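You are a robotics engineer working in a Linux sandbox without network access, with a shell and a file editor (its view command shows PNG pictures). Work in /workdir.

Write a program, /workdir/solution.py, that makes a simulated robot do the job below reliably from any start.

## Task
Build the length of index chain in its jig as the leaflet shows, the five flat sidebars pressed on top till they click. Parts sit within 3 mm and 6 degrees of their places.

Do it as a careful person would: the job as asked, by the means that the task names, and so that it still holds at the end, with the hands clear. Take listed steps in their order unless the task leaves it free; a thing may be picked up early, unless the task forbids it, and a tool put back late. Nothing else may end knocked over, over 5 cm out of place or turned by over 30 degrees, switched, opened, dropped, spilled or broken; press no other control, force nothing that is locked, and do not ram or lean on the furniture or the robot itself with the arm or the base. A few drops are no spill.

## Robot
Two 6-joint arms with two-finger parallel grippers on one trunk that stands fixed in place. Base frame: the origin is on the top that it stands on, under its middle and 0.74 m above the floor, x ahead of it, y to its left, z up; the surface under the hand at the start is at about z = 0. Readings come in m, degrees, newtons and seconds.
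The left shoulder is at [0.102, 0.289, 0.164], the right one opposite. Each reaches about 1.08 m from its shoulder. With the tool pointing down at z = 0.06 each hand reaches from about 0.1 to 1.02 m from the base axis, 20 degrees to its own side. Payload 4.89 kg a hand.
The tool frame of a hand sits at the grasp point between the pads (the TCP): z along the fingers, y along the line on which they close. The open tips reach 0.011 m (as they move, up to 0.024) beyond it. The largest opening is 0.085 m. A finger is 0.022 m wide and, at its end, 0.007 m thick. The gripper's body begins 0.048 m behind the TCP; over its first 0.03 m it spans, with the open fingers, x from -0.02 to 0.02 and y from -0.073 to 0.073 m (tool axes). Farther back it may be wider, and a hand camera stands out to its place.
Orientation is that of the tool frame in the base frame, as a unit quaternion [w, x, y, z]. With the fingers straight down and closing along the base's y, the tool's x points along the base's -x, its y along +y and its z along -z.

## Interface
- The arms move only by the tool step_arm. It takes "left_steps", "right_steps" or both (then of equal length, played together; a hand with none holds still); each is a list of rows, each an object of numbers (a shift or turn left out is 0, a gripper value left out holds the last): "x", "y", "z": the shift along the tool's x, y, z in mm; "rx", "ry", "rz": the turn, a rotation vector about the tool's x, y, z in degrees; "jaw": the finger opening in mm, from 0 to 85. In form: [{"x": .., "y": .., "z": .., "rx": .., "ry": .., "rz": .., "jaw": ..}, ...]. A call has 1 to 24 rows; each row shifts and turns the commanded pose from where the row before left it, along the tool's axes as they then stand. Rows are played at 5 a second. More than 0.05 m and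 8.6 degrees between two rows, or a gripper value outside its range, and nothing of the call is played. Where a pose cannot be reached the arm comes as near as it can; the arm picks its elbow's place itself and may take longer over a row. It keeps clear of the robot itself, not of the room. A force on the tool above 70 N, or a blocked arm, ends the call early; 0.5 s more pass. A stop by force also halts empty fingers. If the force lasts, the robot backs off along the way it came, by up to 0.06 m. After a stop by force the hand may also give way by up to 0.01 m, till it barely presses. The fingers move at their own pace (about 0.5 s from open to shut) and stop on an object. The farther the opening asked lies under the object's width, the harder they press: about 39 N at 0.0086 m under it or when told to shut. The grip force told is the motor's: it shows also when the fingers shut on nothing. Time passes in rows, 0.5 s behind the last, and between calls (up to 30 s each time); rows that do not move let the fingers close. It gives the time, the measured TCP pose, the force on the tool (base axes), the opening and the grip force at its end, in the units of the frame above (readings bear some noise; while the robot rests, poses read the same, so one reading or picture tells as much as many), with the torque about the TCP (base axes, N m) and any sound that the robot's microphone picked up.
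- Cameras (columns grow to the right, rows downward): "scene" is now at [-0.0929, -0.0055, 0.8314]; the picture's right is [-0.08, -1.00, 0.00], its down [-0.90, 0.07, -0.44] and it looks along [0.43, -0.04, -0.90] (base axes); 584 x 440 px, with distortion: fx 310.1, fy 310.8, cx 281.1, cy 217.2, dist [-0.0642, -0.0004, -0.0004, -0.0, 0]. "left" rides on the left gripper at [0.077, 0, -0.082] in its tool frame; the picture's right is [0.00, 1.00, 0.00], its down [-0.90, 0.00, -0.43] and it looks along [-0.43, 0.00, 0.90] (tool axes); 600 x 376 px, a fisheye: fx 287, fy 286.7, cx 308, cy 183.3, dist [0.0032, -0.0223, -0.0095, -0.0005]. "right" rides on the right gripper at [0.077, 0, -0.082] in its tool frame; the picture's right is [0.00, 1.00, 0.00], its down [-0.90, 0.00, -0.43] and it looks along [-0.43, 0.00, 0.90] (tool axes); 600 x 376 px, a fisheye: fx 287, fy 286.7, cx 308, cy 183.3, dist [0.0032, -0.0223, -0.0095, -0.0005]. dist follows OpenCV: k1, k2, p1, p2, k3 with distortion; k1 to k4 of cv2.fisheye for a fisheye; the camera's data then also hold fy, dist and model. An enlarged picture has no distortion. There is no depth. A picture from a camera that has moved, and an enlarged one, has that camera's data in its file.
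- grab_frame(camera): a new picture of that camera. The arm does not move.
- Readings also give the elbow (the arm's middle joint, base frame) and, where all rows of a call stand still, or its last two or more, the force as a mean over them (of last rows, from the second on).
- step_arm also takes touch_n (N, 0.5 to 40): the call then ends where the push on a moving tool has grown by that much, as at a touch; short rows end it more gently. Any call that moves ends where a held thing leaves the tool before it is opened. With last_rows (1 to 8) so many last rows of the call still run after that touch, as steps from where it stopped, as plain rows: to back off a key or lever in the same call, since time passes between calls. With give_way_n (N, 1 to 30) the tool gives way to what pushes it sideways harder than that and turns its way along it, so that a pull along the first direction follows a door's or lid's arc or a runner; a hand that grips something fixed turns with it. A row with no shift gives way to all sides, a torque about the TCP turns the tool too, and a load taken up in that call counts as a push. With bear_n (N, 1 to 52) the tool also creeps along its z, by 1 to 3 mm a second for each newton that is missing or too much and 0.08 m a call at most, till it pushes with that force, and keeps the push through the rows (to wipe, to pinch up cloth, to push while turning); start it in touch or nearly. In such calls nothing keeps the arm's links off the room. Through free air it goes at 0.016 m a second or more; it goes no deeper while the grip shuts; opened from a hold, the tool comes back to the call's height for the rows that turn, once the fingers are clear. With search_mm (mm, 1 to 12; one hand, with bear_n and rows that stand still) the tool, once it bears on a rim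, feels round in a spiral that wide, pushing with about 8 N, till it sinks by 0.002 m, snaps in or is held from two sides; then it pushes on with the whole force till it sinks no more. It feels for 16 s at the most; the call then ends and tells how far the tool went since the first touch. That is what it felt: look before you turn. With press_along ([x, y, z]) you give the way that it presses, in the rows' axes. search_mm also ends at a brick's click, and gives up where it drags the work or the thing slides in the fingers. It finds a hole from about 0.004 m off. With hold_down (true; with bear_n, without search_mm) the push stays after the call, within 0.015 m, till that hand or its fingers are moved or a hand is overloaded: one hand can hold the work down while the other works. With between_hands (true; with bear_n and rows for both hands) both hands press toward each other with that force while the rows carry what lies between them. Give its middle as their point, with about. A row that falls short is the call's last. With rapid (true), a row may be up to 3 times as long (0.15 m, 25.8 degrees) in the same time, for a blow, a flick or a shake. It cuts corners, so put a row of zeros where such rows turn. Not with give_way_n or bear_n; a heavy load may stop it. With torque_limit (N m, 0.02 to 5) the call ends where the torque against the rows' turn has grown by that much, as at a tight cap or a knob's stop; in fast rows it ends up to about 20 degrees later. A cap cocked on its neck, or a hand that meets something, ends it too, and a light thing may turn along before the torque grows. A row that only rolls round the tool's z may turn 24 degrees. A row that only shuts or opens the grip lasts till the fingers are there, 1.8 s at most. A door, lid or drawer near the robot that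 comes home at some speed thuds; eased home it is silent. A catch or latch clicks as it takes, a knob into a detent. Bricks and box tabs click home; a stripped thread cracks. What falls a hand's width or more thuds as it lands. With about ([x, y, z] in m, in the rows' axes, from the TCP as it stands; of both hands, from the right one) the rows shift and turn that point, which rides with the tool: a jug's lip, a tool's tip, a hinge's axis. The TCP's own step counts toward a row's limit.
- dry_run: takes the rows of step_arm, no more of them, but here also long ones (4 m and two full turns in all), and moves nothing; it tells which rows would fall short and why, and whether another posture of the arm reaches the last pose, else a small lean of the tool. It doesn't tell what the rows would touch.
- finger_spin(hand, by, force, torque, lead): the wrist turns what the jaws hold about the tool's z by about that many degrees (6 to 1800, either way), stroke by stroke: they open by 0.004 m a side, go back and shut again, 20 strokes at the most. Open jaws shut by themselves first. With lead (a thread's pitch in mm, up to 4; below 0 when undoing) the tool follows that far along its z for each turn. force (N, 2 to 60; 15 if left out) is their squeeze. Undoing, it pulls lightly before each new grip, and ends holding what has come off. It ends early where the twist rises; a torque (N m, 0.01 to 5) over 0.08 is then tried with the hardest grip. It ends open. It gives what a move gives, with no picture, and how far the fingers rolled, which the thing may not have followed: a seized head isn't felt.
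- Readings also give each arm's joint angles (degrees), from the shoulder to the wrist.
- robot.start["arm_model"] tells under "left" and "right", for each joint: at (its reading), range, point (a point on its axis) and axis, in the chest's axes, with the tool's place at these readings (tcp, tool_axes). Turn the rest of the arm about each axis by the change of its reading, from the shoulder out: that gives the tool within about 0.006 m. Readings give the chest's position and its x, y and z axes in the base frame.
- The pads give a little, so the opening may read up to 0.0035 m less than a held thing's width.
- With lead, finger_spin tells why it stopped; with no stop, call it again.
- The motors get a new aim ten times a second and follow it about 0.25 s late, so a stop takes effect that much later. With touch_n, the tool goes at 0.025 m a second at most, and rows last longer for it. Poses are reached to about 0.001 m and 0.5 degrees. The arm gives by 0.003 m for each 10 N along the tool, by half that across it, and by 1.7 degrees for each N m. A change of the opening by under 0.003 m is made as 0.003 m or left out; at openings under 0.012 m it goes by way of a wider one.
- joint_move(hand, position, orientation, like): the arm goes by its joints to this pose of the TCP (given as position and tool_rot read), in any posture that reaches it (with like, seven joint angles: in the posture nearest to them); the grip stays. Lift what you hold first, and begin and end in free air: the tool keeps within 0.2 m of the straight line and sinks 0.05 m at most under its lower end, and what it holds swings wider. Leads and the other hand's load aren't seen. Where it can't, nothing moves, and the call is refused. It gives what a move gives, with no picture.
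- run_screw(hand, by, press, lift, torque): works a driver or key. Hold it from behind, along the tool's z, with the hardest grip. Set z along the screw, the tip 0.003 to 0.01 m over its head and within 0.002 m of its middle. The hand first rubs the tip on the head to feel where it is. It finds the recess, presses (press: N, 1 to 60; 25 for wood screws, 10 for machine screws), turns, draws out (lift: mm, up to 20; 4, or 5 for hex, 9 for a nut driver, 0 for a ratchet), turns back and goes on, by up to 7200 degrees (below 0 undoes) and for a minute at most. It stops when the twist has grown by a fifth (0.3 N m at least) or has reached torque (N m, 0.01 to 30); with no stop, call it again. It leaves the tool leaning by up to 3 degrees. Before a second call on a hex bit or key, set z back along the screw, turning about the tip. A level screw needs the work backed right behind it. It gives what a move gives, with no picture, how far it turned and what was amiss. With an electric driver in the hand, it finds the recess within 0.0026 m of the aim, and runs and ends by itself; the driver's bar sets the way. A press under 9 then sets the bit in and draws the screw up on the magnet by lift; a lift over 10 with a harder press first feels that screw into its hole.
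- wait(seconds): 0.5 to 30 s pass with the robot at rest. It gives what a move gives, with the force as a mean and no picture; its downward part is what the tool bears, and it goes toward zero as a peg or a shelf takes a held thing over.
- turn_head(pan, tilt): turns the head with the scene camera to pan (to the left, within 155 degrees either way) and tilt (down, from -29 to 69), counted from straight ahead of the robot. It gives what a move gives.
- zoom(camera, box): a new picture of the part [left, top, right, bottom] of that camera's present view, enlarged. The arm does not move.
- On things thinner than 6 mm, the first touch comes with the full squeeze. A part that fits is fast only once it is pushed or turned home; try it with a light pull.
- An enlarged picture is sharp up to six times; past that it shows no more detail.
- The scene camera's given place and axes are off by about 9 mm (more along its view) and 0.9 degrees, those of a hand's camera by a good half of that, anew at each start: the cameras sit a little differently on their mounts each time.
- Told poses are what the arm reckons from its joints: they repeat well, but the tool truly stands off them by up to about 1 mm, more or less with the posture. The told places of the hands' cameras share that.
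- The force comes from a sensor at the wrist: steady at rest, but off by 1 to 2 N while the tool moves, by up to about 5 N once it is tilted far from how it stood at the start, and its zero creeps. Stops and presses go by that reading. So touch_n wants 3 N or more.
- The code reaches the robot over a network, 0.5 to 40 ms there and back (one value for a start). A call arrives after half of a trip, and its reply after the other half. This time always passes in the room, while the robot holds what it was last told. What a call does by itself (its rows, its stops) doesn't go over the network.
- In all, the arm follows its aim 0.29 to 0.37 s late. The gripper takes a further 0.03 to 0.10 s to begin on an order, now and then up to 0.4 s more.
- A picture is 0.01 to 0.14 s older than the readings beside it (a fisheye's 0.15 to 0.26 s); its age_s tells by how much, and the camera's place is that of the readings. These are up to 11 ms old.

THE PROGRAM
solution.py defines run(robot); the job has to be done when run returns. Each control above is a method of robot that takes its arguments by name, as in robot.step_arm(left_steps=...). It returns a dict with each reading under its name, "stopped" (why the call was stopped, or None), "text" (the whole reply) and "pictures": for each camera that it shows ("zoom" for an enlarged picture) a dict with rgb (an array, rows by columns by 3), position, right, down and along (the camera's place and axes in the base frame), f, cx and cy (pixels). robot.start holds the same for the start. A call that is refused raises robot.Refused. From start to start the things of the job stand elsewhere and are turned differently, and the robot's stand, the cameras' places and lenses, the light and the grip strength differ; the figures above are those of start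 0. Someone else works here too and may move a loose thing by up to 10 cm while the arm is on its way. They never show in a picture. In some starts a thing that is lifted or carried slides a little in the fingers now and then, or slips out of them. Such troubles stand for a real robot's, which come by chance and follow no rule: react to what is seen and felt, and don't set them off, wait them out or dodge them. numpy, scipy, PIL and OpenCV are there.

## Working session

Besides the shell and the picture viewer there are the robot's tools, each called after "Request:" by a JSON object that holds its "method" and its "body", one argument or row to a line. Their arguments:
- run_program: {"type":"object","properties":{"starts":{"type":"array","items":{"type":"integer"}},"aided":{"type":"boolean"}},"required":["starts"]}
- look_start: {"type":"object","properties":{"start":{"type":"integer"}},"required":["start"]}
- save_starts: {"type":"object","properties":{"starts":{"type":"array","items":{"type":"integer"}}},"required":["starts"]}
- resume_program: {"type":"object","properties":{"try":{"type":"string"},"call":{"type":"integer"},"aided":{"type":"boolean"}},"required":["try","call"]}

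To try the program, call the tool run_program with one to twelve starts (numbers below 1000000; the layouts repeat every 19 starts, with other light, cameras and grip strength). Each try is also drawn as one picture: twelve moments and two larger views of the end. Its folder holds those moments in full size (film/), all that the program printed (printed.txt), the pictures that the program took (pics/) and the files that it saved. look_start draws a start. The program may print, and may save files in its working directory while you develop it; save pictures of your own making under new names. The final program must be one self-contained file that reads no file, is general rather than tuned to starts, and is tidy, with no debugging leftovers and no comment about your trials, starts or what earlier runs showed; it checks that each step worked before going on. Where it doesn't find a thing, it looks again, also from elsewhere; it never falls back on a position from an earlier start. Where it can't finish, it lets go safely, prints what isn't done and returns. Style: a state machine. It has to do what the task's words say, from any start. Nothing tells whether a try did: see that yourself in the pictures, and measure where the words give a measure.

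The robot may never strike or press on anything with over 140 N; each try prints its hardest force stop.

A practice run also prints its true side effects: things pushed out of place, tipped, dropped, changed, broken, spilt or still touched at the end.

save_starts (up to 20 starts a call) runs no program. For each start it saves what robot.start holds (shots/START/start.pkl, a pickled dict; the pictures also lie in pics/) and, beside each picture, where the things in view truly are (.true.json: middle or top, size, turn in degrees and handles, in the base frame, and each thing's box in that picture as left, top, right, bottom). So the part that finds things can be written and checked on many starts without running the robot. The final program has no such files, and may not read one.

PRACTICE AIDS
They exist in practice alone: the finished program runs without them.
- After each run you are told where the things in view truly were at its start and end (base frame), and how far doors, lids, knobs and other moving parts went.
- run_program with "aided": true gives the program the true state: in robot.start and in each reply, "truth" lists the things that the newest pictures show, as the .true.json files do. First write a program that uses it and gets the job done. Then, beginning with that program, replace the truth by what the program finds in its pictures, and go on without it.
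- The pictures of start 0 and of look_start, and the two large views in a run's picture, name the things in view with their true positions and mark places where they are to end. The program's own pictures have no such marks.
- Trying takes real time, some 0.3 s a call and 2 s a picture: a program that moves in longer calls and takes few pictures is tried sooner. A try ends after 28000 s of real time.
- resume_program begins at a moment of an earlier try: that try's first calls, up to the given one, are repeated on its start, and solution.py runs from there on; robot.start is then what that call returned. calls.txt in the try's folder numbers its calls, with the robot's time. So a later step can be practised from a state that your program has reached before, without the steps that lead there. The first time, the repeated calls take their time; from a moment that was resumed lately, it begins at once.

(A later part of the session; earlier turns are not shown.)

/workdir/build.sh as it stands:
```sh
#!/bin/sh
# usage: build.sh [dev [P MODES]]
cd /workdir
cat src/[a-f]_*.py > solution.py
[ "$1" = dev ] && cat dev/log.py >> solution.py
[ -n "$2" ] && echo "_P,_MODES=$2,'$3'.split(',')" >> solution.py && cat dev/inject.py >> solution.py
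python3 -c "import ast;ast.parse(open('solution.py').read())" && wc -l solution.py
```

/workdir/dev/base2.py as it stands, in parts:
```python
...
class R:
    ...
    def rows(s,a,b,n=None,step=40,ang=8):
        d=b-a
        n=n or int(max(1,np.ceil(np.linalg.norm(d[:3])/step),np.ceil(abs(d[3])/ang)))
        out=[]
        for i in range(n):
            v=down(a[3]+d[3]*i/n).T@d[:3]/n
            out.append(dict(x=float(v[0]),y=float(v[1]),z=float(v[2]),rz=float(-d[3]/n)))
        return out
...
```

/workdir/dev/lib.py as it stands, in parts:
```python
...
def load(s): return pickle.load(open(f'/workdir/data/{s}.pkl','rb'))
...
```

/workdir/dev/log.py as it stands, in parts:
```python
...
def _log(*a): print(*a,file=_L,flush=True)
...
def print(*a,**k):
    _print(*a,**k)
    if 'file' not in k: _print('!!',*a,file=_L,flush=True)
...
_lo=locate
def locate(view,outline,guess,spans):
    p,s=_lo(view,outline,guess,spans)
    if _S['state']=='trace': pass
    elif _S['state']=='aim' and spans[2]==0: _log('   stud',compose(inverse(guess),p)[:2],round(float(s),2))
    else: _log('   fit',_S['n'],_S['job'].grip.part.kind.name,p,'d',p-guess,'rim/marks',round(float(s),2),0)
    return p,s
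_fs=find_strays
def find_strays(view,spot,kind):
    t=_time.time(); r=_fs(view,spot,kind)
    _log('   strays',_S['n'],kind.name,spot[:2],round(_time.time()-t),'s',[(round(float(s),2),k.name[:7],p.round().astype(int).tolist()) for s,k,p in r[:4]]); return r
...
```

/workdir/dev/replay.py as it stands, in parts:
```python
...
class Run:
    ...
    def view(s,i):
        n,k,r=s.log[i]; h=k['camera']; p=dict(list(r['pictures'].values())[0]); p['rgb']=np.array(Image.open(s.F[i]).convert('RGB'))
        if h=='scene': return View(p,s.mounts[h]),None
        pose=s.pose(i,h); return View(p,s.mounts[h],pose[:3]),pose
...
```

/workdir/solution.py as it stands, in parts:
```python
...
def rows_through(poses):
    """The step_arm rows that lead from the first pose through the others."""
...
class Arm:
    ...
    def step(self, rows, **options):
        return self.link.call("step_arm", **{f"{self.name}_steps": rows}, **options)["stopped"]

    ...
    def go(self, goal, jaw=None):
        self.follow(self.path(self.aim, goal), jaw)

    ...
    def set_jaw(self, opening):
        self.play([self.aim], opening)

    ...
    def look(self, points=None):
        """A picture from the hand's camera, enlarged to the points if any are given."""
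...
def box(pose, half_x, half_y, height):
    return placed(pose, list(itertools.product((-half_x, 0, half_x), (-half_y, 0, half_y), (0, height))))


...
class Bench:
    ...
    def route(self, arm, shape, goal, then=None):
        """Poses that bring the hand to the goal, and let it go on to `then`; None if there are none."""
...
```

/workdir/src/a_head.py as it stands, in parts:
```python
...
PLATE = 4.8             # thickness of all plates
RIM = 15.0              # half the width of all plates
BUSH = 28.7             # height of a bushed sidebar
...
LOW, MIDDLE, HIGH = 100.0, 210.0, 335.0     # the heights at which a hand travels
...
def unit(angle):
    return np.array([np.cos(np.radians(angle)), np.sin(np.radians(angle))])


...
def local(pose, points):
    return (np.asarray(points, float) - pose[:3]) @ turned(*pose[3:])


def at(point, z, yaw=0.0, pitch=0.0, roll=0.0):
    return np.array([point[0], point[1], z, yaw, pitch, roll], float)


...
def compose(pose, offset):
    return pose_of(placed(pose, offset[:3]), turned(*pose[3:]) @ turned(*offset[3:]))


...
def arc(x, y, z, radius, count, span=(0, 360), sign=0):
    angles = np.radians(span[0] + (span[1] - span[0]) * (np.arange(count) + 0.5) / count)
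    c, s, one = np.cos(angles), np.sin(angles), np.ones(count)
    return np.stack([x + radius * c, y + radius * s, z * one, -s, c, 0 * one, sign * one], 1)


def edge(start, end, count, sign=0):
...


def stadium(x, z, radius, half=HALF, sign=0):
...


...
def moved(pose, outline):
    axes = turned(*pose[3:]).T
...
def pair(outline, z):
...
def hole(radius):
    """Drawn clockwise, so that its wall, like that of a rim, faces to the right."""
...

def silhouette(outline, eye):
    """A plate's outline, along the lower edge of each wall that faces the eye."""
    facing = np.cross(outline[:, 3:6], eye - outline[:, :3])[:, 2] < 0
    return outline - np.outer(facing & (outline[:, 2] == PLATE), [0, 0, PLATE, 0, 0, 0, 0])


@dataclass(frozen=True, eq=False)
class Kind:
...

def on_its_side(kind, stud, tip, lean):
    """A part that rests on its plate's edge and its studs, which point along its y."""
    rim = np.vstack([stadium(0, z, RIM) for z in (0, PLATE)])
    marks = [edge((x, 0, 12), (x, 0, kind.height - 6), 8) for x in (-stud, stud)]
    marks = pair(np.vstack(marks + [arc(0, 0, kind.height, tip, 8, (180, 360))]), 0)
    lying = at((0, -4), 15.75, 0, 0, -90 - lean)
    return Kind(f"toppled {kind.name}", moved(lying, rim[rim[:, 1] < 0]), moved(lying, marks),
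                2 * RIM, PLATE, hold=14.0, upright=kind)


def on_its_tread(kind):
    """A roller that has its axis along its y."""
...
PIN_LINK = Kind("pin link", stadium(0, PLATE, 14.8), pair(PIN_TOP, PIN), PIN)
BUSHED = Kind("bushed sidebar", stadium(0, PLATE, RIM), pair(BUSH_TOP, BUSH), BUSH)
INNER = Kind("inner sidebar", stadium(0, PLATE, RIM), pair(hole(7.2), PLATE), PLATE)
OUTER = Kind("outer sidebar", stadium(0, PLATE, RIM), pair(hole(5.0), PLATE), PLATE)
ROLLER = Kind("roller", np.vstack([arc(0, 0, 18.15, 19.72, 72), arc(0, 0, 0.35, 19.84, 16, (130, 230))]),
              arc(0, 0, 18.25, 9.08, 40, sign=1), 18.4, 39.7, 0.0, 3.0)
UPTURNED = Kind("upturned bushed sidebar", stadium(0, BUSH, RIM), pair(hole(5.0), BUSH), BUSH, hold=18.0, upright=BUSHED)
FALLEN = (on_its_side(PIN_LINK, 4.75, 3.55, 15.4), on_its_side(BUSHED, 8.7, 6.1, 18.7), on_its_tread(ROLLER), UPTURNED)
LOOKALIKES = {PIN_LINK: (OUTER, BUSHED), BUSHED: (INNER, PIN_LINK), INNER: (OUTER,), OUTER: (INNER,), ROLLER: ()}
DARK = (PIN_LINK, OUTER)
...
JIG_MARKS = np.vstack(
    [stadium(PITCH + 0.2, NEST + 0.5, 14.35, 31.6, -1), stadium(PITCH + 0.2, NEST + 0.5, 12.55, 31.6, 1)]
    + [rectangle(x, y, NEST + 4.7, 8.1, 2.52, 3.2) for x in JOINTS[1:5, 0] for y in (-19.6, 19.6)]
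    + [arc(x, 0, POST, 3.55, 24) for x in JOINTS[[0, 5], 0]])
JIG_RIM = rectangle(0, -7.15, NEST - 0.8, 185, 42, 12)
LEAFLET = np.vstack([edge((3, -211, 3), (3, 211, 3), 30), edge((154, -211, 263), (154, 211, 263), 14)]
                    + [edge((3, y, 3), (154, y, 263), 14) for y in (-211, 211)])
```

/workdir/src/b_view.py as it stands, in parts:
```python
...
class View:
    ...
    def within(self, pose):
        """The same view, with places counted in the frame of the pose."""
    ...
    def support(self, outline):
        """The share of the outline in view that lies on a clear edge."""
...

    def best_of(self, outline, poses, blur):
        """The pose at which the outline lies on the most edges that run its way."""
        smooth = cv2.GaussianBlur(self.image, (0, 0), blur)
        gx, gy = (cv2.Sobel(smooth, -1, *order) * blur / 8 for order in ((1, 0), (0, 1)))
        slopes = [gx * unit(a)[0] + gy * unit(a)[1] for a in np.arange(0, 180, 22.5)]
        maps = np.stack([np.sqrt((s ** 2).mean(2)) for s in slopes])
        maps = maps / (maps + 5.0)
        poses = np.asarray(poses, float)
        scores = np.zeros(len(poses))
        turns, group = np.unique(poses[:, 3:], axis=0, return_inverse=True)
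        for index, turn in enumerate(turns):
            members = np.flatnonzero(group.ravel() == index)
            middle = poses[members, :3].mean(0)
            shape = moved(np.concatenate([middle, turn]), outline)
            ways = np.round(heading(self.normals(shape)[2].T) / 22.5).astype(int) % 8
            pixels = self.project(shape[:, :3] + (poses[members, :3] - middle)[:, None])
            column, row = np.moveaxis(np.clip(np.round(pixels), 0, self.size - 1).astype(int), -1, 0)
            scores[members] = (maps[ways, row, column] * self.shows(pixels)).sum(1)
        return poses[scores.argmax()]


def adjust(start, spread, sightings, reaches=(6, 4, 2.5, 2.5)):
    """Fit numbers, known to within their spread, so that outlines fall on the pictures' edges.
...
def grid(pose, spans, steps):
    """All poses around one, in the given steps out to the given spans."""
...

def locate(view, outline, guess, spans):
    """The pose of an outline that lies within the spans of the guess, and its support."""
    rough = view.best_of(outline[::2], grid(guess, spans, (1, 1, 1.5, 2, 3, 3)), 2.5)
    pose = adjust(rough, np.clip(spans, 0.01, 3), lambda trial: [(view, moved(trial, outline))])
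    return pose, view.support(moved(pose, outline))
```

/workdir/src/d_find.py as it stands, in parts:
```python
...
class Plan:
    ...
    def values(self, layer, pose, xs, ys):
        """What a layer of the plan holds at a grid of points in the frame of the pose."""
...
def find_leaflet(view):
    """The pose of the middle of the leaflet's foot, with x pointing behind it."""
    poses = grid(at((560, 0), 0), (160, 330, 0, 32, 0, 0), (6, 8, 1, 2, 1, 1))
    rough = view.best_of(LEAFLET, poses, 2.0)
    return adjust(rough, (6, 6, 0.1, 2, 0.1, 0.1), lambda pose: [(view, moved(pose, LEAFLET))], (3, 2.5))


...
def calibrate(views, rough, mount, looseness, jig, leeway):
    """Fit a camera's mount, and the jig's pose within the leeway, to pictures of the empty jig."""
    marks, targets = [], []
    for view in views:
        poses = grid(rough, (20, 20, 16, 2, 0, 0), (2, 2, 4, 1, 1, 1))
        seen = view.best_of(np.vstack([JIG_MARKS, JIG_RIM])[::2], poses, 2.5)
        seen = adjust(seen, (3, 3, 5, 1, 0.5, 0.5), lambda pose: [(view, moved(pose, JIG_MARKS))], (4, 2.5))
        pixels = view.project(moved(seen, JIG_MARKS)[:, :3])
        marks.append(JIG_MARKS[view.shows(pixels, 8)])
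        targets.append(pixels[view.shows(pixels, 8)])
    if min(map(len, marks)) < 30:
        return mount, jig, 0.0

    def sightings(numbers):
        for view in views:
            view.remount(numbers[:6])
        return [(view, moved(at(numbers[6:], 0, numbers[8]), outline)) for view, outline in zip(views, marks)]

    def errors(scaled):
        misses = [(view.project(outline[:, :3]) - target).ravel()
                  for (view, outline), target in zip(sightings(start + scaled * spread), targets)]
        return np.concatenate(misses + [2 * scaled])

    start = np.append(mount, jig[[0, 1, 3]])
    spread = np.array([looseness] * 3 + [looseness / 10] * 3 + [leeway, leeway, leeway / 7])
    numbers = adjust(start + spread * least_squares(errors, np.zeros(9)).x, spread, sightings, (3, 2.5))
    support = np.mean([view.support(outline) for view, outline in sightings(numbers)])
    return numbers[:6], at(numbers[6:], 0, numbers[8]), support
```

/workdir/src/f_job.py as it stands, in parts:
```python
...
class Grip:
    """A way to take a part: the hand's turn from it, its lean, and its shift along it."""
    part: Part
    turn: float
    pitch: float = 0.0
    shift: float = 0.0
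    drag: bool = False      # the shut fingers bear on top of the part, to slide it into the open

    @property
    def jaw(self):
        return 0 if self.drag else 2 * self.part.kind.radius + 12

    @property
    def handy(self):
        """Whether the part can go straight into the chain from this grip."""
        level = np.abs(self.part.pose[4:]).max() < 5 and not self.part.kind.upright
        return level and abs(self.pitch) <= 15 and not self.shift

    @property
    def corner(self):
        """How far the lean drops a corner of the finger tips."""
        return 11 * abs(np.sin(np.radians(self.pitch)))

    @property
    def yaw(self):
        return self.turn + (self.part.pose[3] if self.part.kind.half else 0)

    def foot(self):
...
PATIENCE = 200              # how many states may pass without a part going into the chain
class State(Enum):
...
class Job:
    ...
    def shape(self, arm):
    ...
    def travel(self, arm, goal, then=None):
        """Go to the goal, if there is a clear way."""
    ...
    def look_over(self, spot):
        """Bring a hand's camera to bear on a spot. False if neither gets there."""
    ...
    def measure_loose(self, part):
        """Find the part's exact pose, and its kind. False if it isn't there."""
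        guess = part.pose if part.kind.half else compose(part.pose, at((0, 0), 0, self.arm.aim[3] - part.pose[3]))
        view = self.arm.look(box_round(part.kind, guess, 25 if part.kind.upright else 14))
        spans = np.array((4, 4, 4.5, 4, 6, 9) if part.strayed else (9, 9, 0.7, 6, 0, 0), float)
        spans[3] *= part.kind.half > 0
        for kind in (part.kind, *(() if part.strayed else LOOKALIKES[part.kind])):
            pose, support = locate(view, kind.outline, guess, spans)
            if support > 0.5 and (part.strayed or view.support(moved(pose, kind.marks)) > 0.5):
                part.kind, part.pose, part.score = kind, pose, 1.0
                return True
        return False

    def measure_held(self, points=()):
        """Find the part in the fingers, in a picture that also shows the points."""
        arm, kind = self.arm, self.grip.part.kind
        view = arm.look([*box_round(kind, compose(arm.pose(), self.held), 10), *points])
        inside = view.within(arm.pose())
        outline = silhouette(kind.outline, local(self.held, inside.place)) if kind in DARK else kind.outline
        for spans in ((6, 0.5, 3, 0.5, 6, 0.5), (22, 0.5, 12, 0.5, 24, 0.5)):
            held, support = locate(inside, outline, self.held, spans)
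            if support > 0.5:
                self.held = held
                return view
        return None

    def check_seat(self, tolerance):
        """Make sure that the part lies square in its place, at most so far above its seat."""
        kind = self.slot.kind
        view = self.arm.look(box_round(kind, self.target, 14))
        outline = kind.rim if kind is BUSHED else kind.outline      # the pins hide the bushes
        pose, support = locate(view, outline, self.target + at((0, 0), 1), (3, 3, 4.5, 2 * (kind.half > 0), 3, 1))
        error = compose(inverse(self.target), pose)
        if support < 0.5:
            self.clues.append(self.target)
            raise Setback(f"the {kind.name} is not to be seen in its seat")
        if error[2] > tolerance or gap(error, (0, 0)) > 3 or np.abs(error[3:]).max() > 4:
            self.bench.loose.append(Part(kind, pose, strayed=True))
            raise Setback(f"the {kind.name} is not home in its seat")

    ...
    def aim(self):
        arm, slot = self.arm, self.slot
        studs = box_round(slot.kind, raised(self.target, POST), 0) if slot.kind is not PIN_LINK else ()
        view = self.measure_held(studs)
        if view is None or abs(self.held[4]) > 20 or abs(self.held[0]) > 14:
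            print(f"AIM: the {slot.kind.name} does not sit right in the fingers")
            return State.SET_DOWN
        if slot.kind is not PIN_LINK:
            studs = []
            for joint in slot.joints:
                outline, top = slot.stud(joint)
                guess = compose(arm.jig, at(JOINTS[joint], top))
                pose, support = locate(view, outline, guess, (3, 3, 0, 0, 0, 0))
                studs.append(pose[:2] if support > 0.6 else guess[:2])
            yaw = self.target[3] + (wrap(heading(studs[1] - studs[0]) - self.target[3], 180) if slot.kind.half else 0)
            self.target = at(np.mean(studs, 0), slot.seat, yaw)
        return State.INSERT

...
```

View /workdir/tmp/a.png

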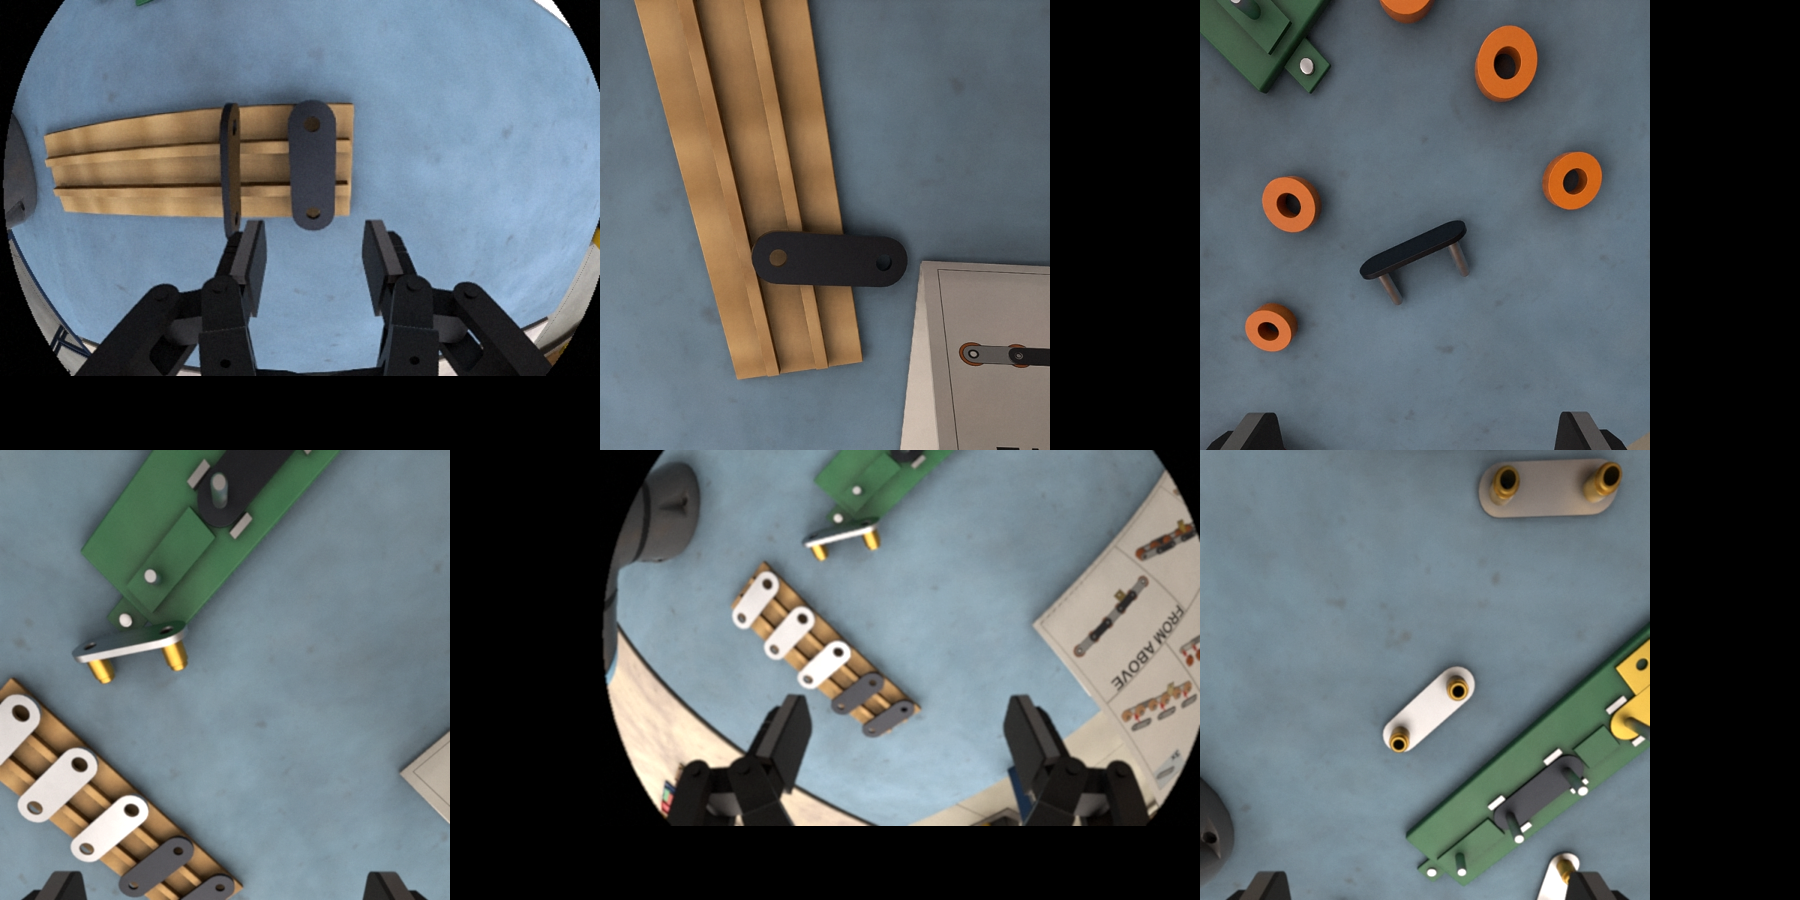

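```bash
cd /workdir && grep -H "left the tool" runs/*/printed.txt | cut -c1-150; ls runs/015_start0 runs/016_start2; for r in 015_start0 016_start2 017_start0 017_start2; do python3 - <<E
import pickle
L=pickle.load(open('/workdir/runs/$r/rec.pkl','rb')); print('$r','truth' in L[0][2], sum('strays' in l for l in open('/workdir/runs/$r/log.txt')))
E
done
```

```text
runs/018_start30/printed.txt:CARRY: stopped in row 4 (left hand): the held thing left the tool; the commanded pose is now the measured one
runs/018_start30/printed.txt:GRASP: stopped in row 4 (right hand): the held thing left the tool; the commanded pose is now the measured one
runs/018_start33/printed.txt:GRASP: stopped in row 4 (right hand): the held thing left the tool; the commanded pose is now the measured one
runs/018_start34/printed.txt:GRASP: stopped in row 4 (left hand): the held thing left the tool; the commanded pose is now the measured one
runs/019_start23/printed.txt:GRASP: stopped in row 4 (left hand): the held thing left the tool; the commanded pose is now the measured one
runs/019_start23/printed.txt:CARRY: stopped in row 8 (left hand): the held thing left the tool; the commanded pose is now the measured one
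runs/015_start0:
calls.txt
film
film.png
pics
printed.txt
solution.py

runs/016_start2:
calls.txt
film
film.png
log.txt
pics
printed.txt
rec.pkl
solution.py
016_start2 False 0
017_start0 False 0
017_start2 False 0Traceback (most recent call last):
  File "<stdin>", line 2, in <module>
FileNotFoundError: [Errno 2] No such file or directory: '/workdir/runs/015_start0/rec.pkl'
```

```bash
cd /workdir && python3 - <<'E'
import pickle,numpy as np
L=pickle.load(open('/workdir/runs/019_start23/rec.pkl','rb'))
for i,(n,k,r) in enumerate(L):
    if r.get('stopped') and 'left the tool' in r['stopped']:
        print(i,L[i-1][2].get('time_s'),L[i-2][2].get('time_s'),r['time_s'],len(k['left_steps']),r['left_position'],r['left_opening']); print(r['text'][:600])
t=L[179][2]['truth']
print(type(t)); 
for x in (t.values() if isinstance(t,dict) else t): print(x)
E
```

```text
75 127.1 126.1 128.4 4 [0.3068, 0.3548, 0.0998] 0.0
time_s: 128.4
left_position: [0.3068, 0.3548, 0.0998]
left_tool_rot: [-0.002, 0.565, 0.825, -0.001]
left_ft_force: [0.5, 0.3, -0.7]
left_mean force: [-0.57, -0.13, -0.17]
left_ft_torque: [-0.03, 0.09, 0.0]
left_opening: 0.0
left_grasp_force: 34.3
left_joint angles: [-16.8, -32.9, 0.0, 150.0, 116.9, 90.1, -85.6]
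left_elbow: [-0.1589, 0.3461, 0.521]
right_position: [-0.382, -0.6553, 0.5995]
right_tool_rot: [0.0, 0.994, 0.109, 0.002]
right_ft_force: [0.1, -0.7, 0.5]
right_mean force: [0.43, -0.24, 0.54]
right_ft_torque: [0.11, 0.02, -0.01]
right_opening: 0.0853
right_grasp_force: 0.1
right_joint 
94 None 155.4 157.7 15 [0.3275, 0.0558, 0.0991] 0.0
time_s: 157.7
left_position: [0.3275, 0.0558, 0.0991]
left_tool_rot: [-0.001, 0.728, 0.685, 0.001]
left_ft_force: [0.6, 0.6, 0.0]
left_ft_torque: [-0.09, 0.12, -0.02]
left_opening: 0.0
left_grasp_force: 34.1
left_joint angles: [36.5, 3.7, 0.0, 125.3, 129.0, 90.1, -56.9]
left_elbow: [0.0779, 0.3981, 0.5879]
right_position: [-0.3821, -0.6552, 0.5995]
right_tool_rot: [0.0, 0.994, 0.109, 0.002]
right_ft_force: [0.9, -0.5, 0.2]
right_ft_torque: [0.08, 0.14, -0.01]
right_opening: 0.0853
right_grasp_force: 0.0
right_joint angles: [-167.5, 12.6, 0.0, 35.2, 47.6, 90.0, 0.0]
right_elbow: [-0.0291, -0.44
<class 'list'>
{'name': 'pin link', 'centre': [0.335, 0.28, 0.01], 'size': [0.094, 0.03, 0.043], 'yaw': 159.0, 'tilt': 106, 'foot_top_z': [-0.01, 0.03]}
{'name': 'bushed sidebar', 'centre': [0.444, -0.224, 0.014], 'size': [0.094, 0.03, 0.029], 'yaw': 168.0, 'tilt': 0, 'foot_top_z': [0.0, 0.029]}
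{'name': 'chain roller', 'centre': [0.21, 0.144, 0.009], 'size': [0.04, 0.04, 0.018], 'yaw': -157.0, 'tilt': 0, 'foot_top_z': [0.0, 0.018]}
{'name': 'chain roller', 'centre': [0.468, 0.222, 0.009], 'size': [0.04, 0.04, 0.018], 'yaw': -156.0, 'tilt': 0, 'foot_top_z': [0.0, 0.018]}
{'name': 'bushed sidebar', 'centre': [0.408, -0.124, 0.014], 'size': [0.094, 0.03, 0.029], 'yaw': 172.0, 'tilt': 0, 'foot_top_z': [0.0, 0.029]}
{'name': 'chain roller', 'centre': [0.107, 0.179, 0.009], 'size': [0.04, 0.04, 0.018], 'yaw': -148.0, 'tilt': 0, 'foot_top_z': [0.0, 0.018]}
{'name': 'chain roller', 'centre': [0.205, 0.313, 0.009], 'size': [0.04, 0.04, 0.018], 'yaw': 66.0, 'tilt': 0, 'foot_top_z': [0.0, 0.018]}
{'name': 'bushed sidebar', 'centre': [0.196, -0.305, 0.014], 'size': [0.094, 0.03, 0.029], 'yaw': -129.0, 'tilt': 0, 'foot_top_z': [0.0, 0.029]}
{'name': 'chain roller', 'centre': [0.194, 0.222, 0.009], 'size': [0.04, 0.04, 0.018], 'yaw': 17.0, 'tilt': 0, 'foot_top_z': [0.0, 0.018]}
{'name': 'chain roller', 'centre': [0.369, 0.173, 0.009], 'size': [0.04, 0.04, 0.018], 'yaw': 50.0, 'tilt': 0, 'foot_top_z': [0.0, 0.018]}
{'name': 'inner sidebar', 'centre': [0.328, -0.38, 0.016], 'size': [0.094, 0.03, 0.005], 'yaw': -81.0, 'tilt': 0, 'foot_top_z': [0.014, 0.019]}
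{'name': 'inner sidebar', 'centre': [0.387, -0.371, 0.016], 'size': [0.094, 0.03, 0.005], 'yaw': -81.0, 'tilt': 0, 'foot_top_z': [0.014, 0.019]}
{'name': 'inner sidebar', 'centre': [0.446, -0.362, 0.016], 'size': [0.094, 0.03, 0.005], 'yaw': -81.0, 'tilt': 0, 'foot_top_z': [0.014, 0.019]}
{'name': 'outer sidebar', 'centre': [0.506, -0.353, 0.016], 'size': [0.094, 0.03, 0.005], 'yaw': -81.0, 'tilt': 0, 'foot_top_z': [0.014, 0.019]}
{'name': 'outer sidebar', 'centre': [0.565, -0.344, 0.016], 'size': [0.094, 0.03, 0.005], 'yaw': -81.0, 'tilt': 0, 'foot_top_z': [0.014, 0.019]}
{'name': 'drive link', 'centre': [0.275, -0.007, 0.034], 'size': [0.094, 0.06, 0.043], 'yaw': -90.0, 'tilt': 0, 'foot_top_z': [0.012, 0.055]}
```

```bash
cd /workdir && mkdir -p old/v2 && cp src/*.py old/v2/ && python3 - <<'E'
import re
def sub(path, old, new, count=1):
    s=open(path).read(); assert s.count(old)>=1,(path,old); open(path,'w').write(s.replace(old,new) if count==0 else s.replace(old,new,count))
A='src/a_head.py'
sub(A,'''def silhouette(outline, eye):
    """A plate's outline, along the lower edge of each wall that faces the eye."""
    facing = np.cross(outline[:, 3:6], eye - outline[:, :3])[:, 2] < 0
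    return outline - np.outer(facing & (outline[:, 2] == PLATE), [0, 0, PLATE, 0, 0, 0, 0])


''','')
sub(A,'''    @property
    def flat(self):
        return self.height == PLATE

''','''    @property
    def flat(self):
        return self.height == PLATE

    def sight(self, view, pose):
        """The view and the outline that it shows: of a dark plate, the lower edge of each facing wall."""
        outline = self.outline
        facing = np.cross(outline[:, 3:6], local(pose, view.place) - outline[:, :3])[:, 2] < 0
        outline[facing & (outline[:, 2] == PLATE) & (self in DARK), 2] = 0
        return view, outline

''')
sub(A,'''def on_its_side(kind, stud, tip, lean):
    """A part that rests on its plate's edge and its studs, which point along its y."""
    rim = np.vstack([stadium(0, z, RIM) for z in (0, PLATE)])
    marks = [edge((x, 0, 12), (x, 0, kind.height - 6), 8) for x in (-stud, stud)]
    marks = pair(np.vstack(marks + [arc(0, 0, kind.height, tip, 8, (180, 360))]), 0)
    lying = at((0, -4), 15.75, 0, 0, -90 - lean)
    return Kind(f"toppled {kind.name}", moved(lying, rim[rim[:, 1] < 0]), moved(lying, marks),
                2 * RIM, PLATE, hold=14.0, upright=kind)
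''','''def on_its_side(kind, stud=0.0, tip=0.0, lean=0.0):
    """A part that rests on its plate's edge, and on any studs that it has, which point along its y."""
    rim = np.vstack([stadium(0, z, RIM) for z in (0, PLATE)])
    marks = [edge((x, 0, 12), (x, 0, kind.height - 6), 8) for x in (-stud, stud)]
    marks = pair(np.vstack(marks + [arc(0, 0, kind.height, tip, 8, (180, 360))]), 0) if stud else rim[:0]
    lying = at((0, -PLATE / 2 - 6 * unit(lean)[1]), unit(lean) @ (RIM, PLATE), 0, 0, -90 - lean)
    return Kind(f"toppled {kind.name}", moved(lying, rim[rim[:, 1] < 0]), moved(lying, marks),
                2 * RIM, PLATE, hold=14.0, upright=kind)
''')
sub(A,'''UPTURNED = Kind("upturned bushed sidebar", stadium(0, BUSH, RIM), pair(hole(5.0), BUSH), BUSH, hold=18.0, upright=BUSHED)
FALLEN = (on_its_side(PIN_LINK, 4.75, 3.55, 15.4), on_its_side(BUSHED, 8.7, 6.1, 18.7), on_its_tread(ROLLER), UPTURNED)
''','''TOPPLED = {PIN_LINK: on_its_side(PIN_LINK, 4.75, 3.55, 15.4), BUSHED: on_its_side(BUSHED, 8.7, 6.1, 18.7),
           INNER: on_its_side(INNER), OUTER: on_its_side(OUTER), ROLLER: on_its_tread(ROLLER)}
''')
B='src/b_view.py'
sub(B,'''    def best_of(self, outline, poses, blur):
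        """The pose at which the outline lies on the most edges that run its way."""''','''    def scores(self, outline, poses, blur):
        """For each pose, how much of the outline lies on edges that run its way."""''')
sub(B,'''        poses = np.asarray(poses, float)
''','')
sub(B,'''        return poses[scores.argmax()]
''','''        return scores


def best_of(sights, poses, blur):
    """The pose that fits best. A sight is a view, with the outline that it shows of the thing."""
    return poses[sum(view.scores(outline[::2], poses, blur) for view, outline in sights).argmax()]
''')
sub(B,'''def locate(view, outline, guess, spans):
    """The pose of an outline that lies within the spans of the guess, and its support."""
    rough = view.best_of(outline[::2], grid(guess, spans, (1, 1, 1.5, 2, 3, 3)), 2.5)
    pose = adjust(rough, np.clip(spans, 0.01, 3), lambda trial: [(view, moved(trial, outline))])
    return pose, view.support(moved(pose, outline))''','''def locate(sights, guess, spans):
    """The pose of a thing that lies within the spans of the guess, and its support."""
    def sightings(pose):
        return [(view, moved(pose, outline)) for view, outline in sights]

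    rough = best_of(sights, grid(guess, spans, (1, 1, 1.5, 2, 3, 3)), 2.5)
    pose = adjust(rough, np.clip(spans, 0.01, 3), sightings)
    return pose, np.mean([view.support(outline) for view, outline in sightings(pose)])''')
D='src/d_find.py'
sub(D,'rough = view.best_of(LEAFLET, poses, 2.0)','rough = poses[view.scores(LEAFLET, poses, 2.0).argmax()]')
sub(D,'seen = view.best_of(np.vstack([JIG_MARKS, JIG_RIM])[::2], poses, 2.5)','seen = best_of([(view, np.vstack([JIG_MARKS, JIG_RIM]))], poses, 2.5)')
F='src/f_job.py'
sub(F,'''        inside = view.within(arm.pose())
        outline = silhouette(kind.outline, local(self.held, inside.place)) if kind in DARK else kind.outline
''','''        sight = kind.sight(view.within(arm.pose()), self.held)
''')
sub(F,'locate(inside, outline, self.held, spans)','locate([sight], self.held, spans)')
sub(F,'locate(view, outline, guess, (3, 3, 0, 0, 0, 0))','locate([(view, outline)], guess, (3, 3, 0, 0, 0, 0))')
E
cat > dev/dataset.py <<'E'

# ---- development: drop every part once and take two views of where it fell
def _views(self,spot):
    if not self.look_over(spot): return
    arm=self.arm; first=arm.aim
    arm.look(box(at(spot,0),105,105,30)); a=_S['n']
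    arm.look(); w=_S['n']
    if any(self.travel(arm,compose(first,at(s,0))) for s in ((0,120),(0,-120),(-120,0))):
        arm.look(box(at(spot,0),105,105,30)); _log('   PAIR',a,_S['n'],w,self.grip.part.kind.name,'|',*spot[:2].round(1))
_grasp=Job.grasp
def _grasp2(self):
    r=_grasp(self); arm=self.arm
    if 'rng' not in _S: _S['rng']=np.random.default_rng(int(abs(self.link.robot.start['pictures']['scene']['position'][0])*1e5))
    rng=_S['rng']; kind=self.grip.part.kind
    mode=rng.choice(['here','run','run','jig','topple','tilt'] if not kind.flat else ['here','run','tilt','jig'])
    if kind.half and not kind.flat and rng.random()<0.3: mode='topple'
    jig=at(compose(arm.jig,at((rng.uniform(-150,150),rng.uniform(-55,55)),0)),LOW+8,arm.aim[3]+rng.uniform(-60,60),rng.normal(0,6),rng.normal(0,6))
    if mode=='topple' and arm.aim[0]<150: mode='run'
    if mode=='run':
        poses=self.bench.route(arm,self.shape(arm),jig)
        if poses and len(poses)>2:
            k=int(rng.integers(1,min(len(poses)-1,5))); rows=rows_through([arm.aim]+poses[:k+4]); rows[k]['jaw']=kind.width+14
            arm.step(rows+[{},{}]); spot=compose(poses[k],self.held); arm.aim=arm.pose()
        else: mode='here'
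    if mode!='run':
        if mode=='here': goal=arm.aim+np.array([*rng.normal(0,6,2),0,rng.normal(0,10),rng.normal(0,5),rng.normal(0,5)])
        elif mode=='tilt': goal=arm.aim+np.array([*rng.normal(0,12,2),0,rng.normal(0,15),rng.normal(0,14),rng.normal(0,14)])
        elif mode=='jig': goal=jig
        else: goal=at(arm.aim,125,arm.aim[3],0,rng.choice([-1,1])*rng.uniform(55,66))
        self.travel(arm,goal); spot=compose(arm.aim,self.held)
        arm.set_jaw(kind.width+14)
        arm.go(at(arm.aim,max(arm.aim[2],LOW+20),arm.aim[3]))
    self.held=None
    _log('   INJECT',mode,kind.name)
    self.todo.pop(0); self.patience=PATIENCE
    _views(self,spot)
    return State.CHOOSE
Job.grasp=_grasp2
def _skip(self):
    self.clues=[]; self.todo.pop(0); return State.CHOOSE
Job.search=_skip; Job.trace=lambda self:(self.clues.clear(),State.CHOOSE)[1]
E
python3 - <<'E'
def sub(path, old, new):
    s=open(path).read(); assert s.count(old)==1,(path,old); open(path,'w').write(s.replace(old,new))
F='/workdir/src/f_job.py'
sub(F,'pose, support = locate(view, kind.outline, guess, spans)','pose, support = locate([(view, kind.outline)], guess, spans)')
sub(F,'''        pose, support = locate(view, outline, self.target + at((0, 0), 1), (3, 3, 4.5, 2 * (kind.half > 0), 3, 1))''','''        pose, support = locate([(view, outline)], self.target + at((0, 0), 1), (3, 3, 4.5, 2 * (kind.half > 0), 3, 1))''')
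L='/workdir/dev/log.py'
sub(L,'''def locate(view,outline,guess,spans):
    p,s=_lo(view,outline,guess,spans)''','''def locate(sights,guess,spans):
    p,s=_lo(sights,guess,spans)''')
sub(L,'''def find_strays(view,spot,kind):
    t=_time.time(); r=_fs(view,spot,kind)''','''def find_strays(view,spot,kind,*a):
    t=_time.time(); r=_fs(view,spot,kind,*a)''')
E
./build.sh dev && cat dev/dataset.py >> solution.py
```

```text
1567 solution.py
```

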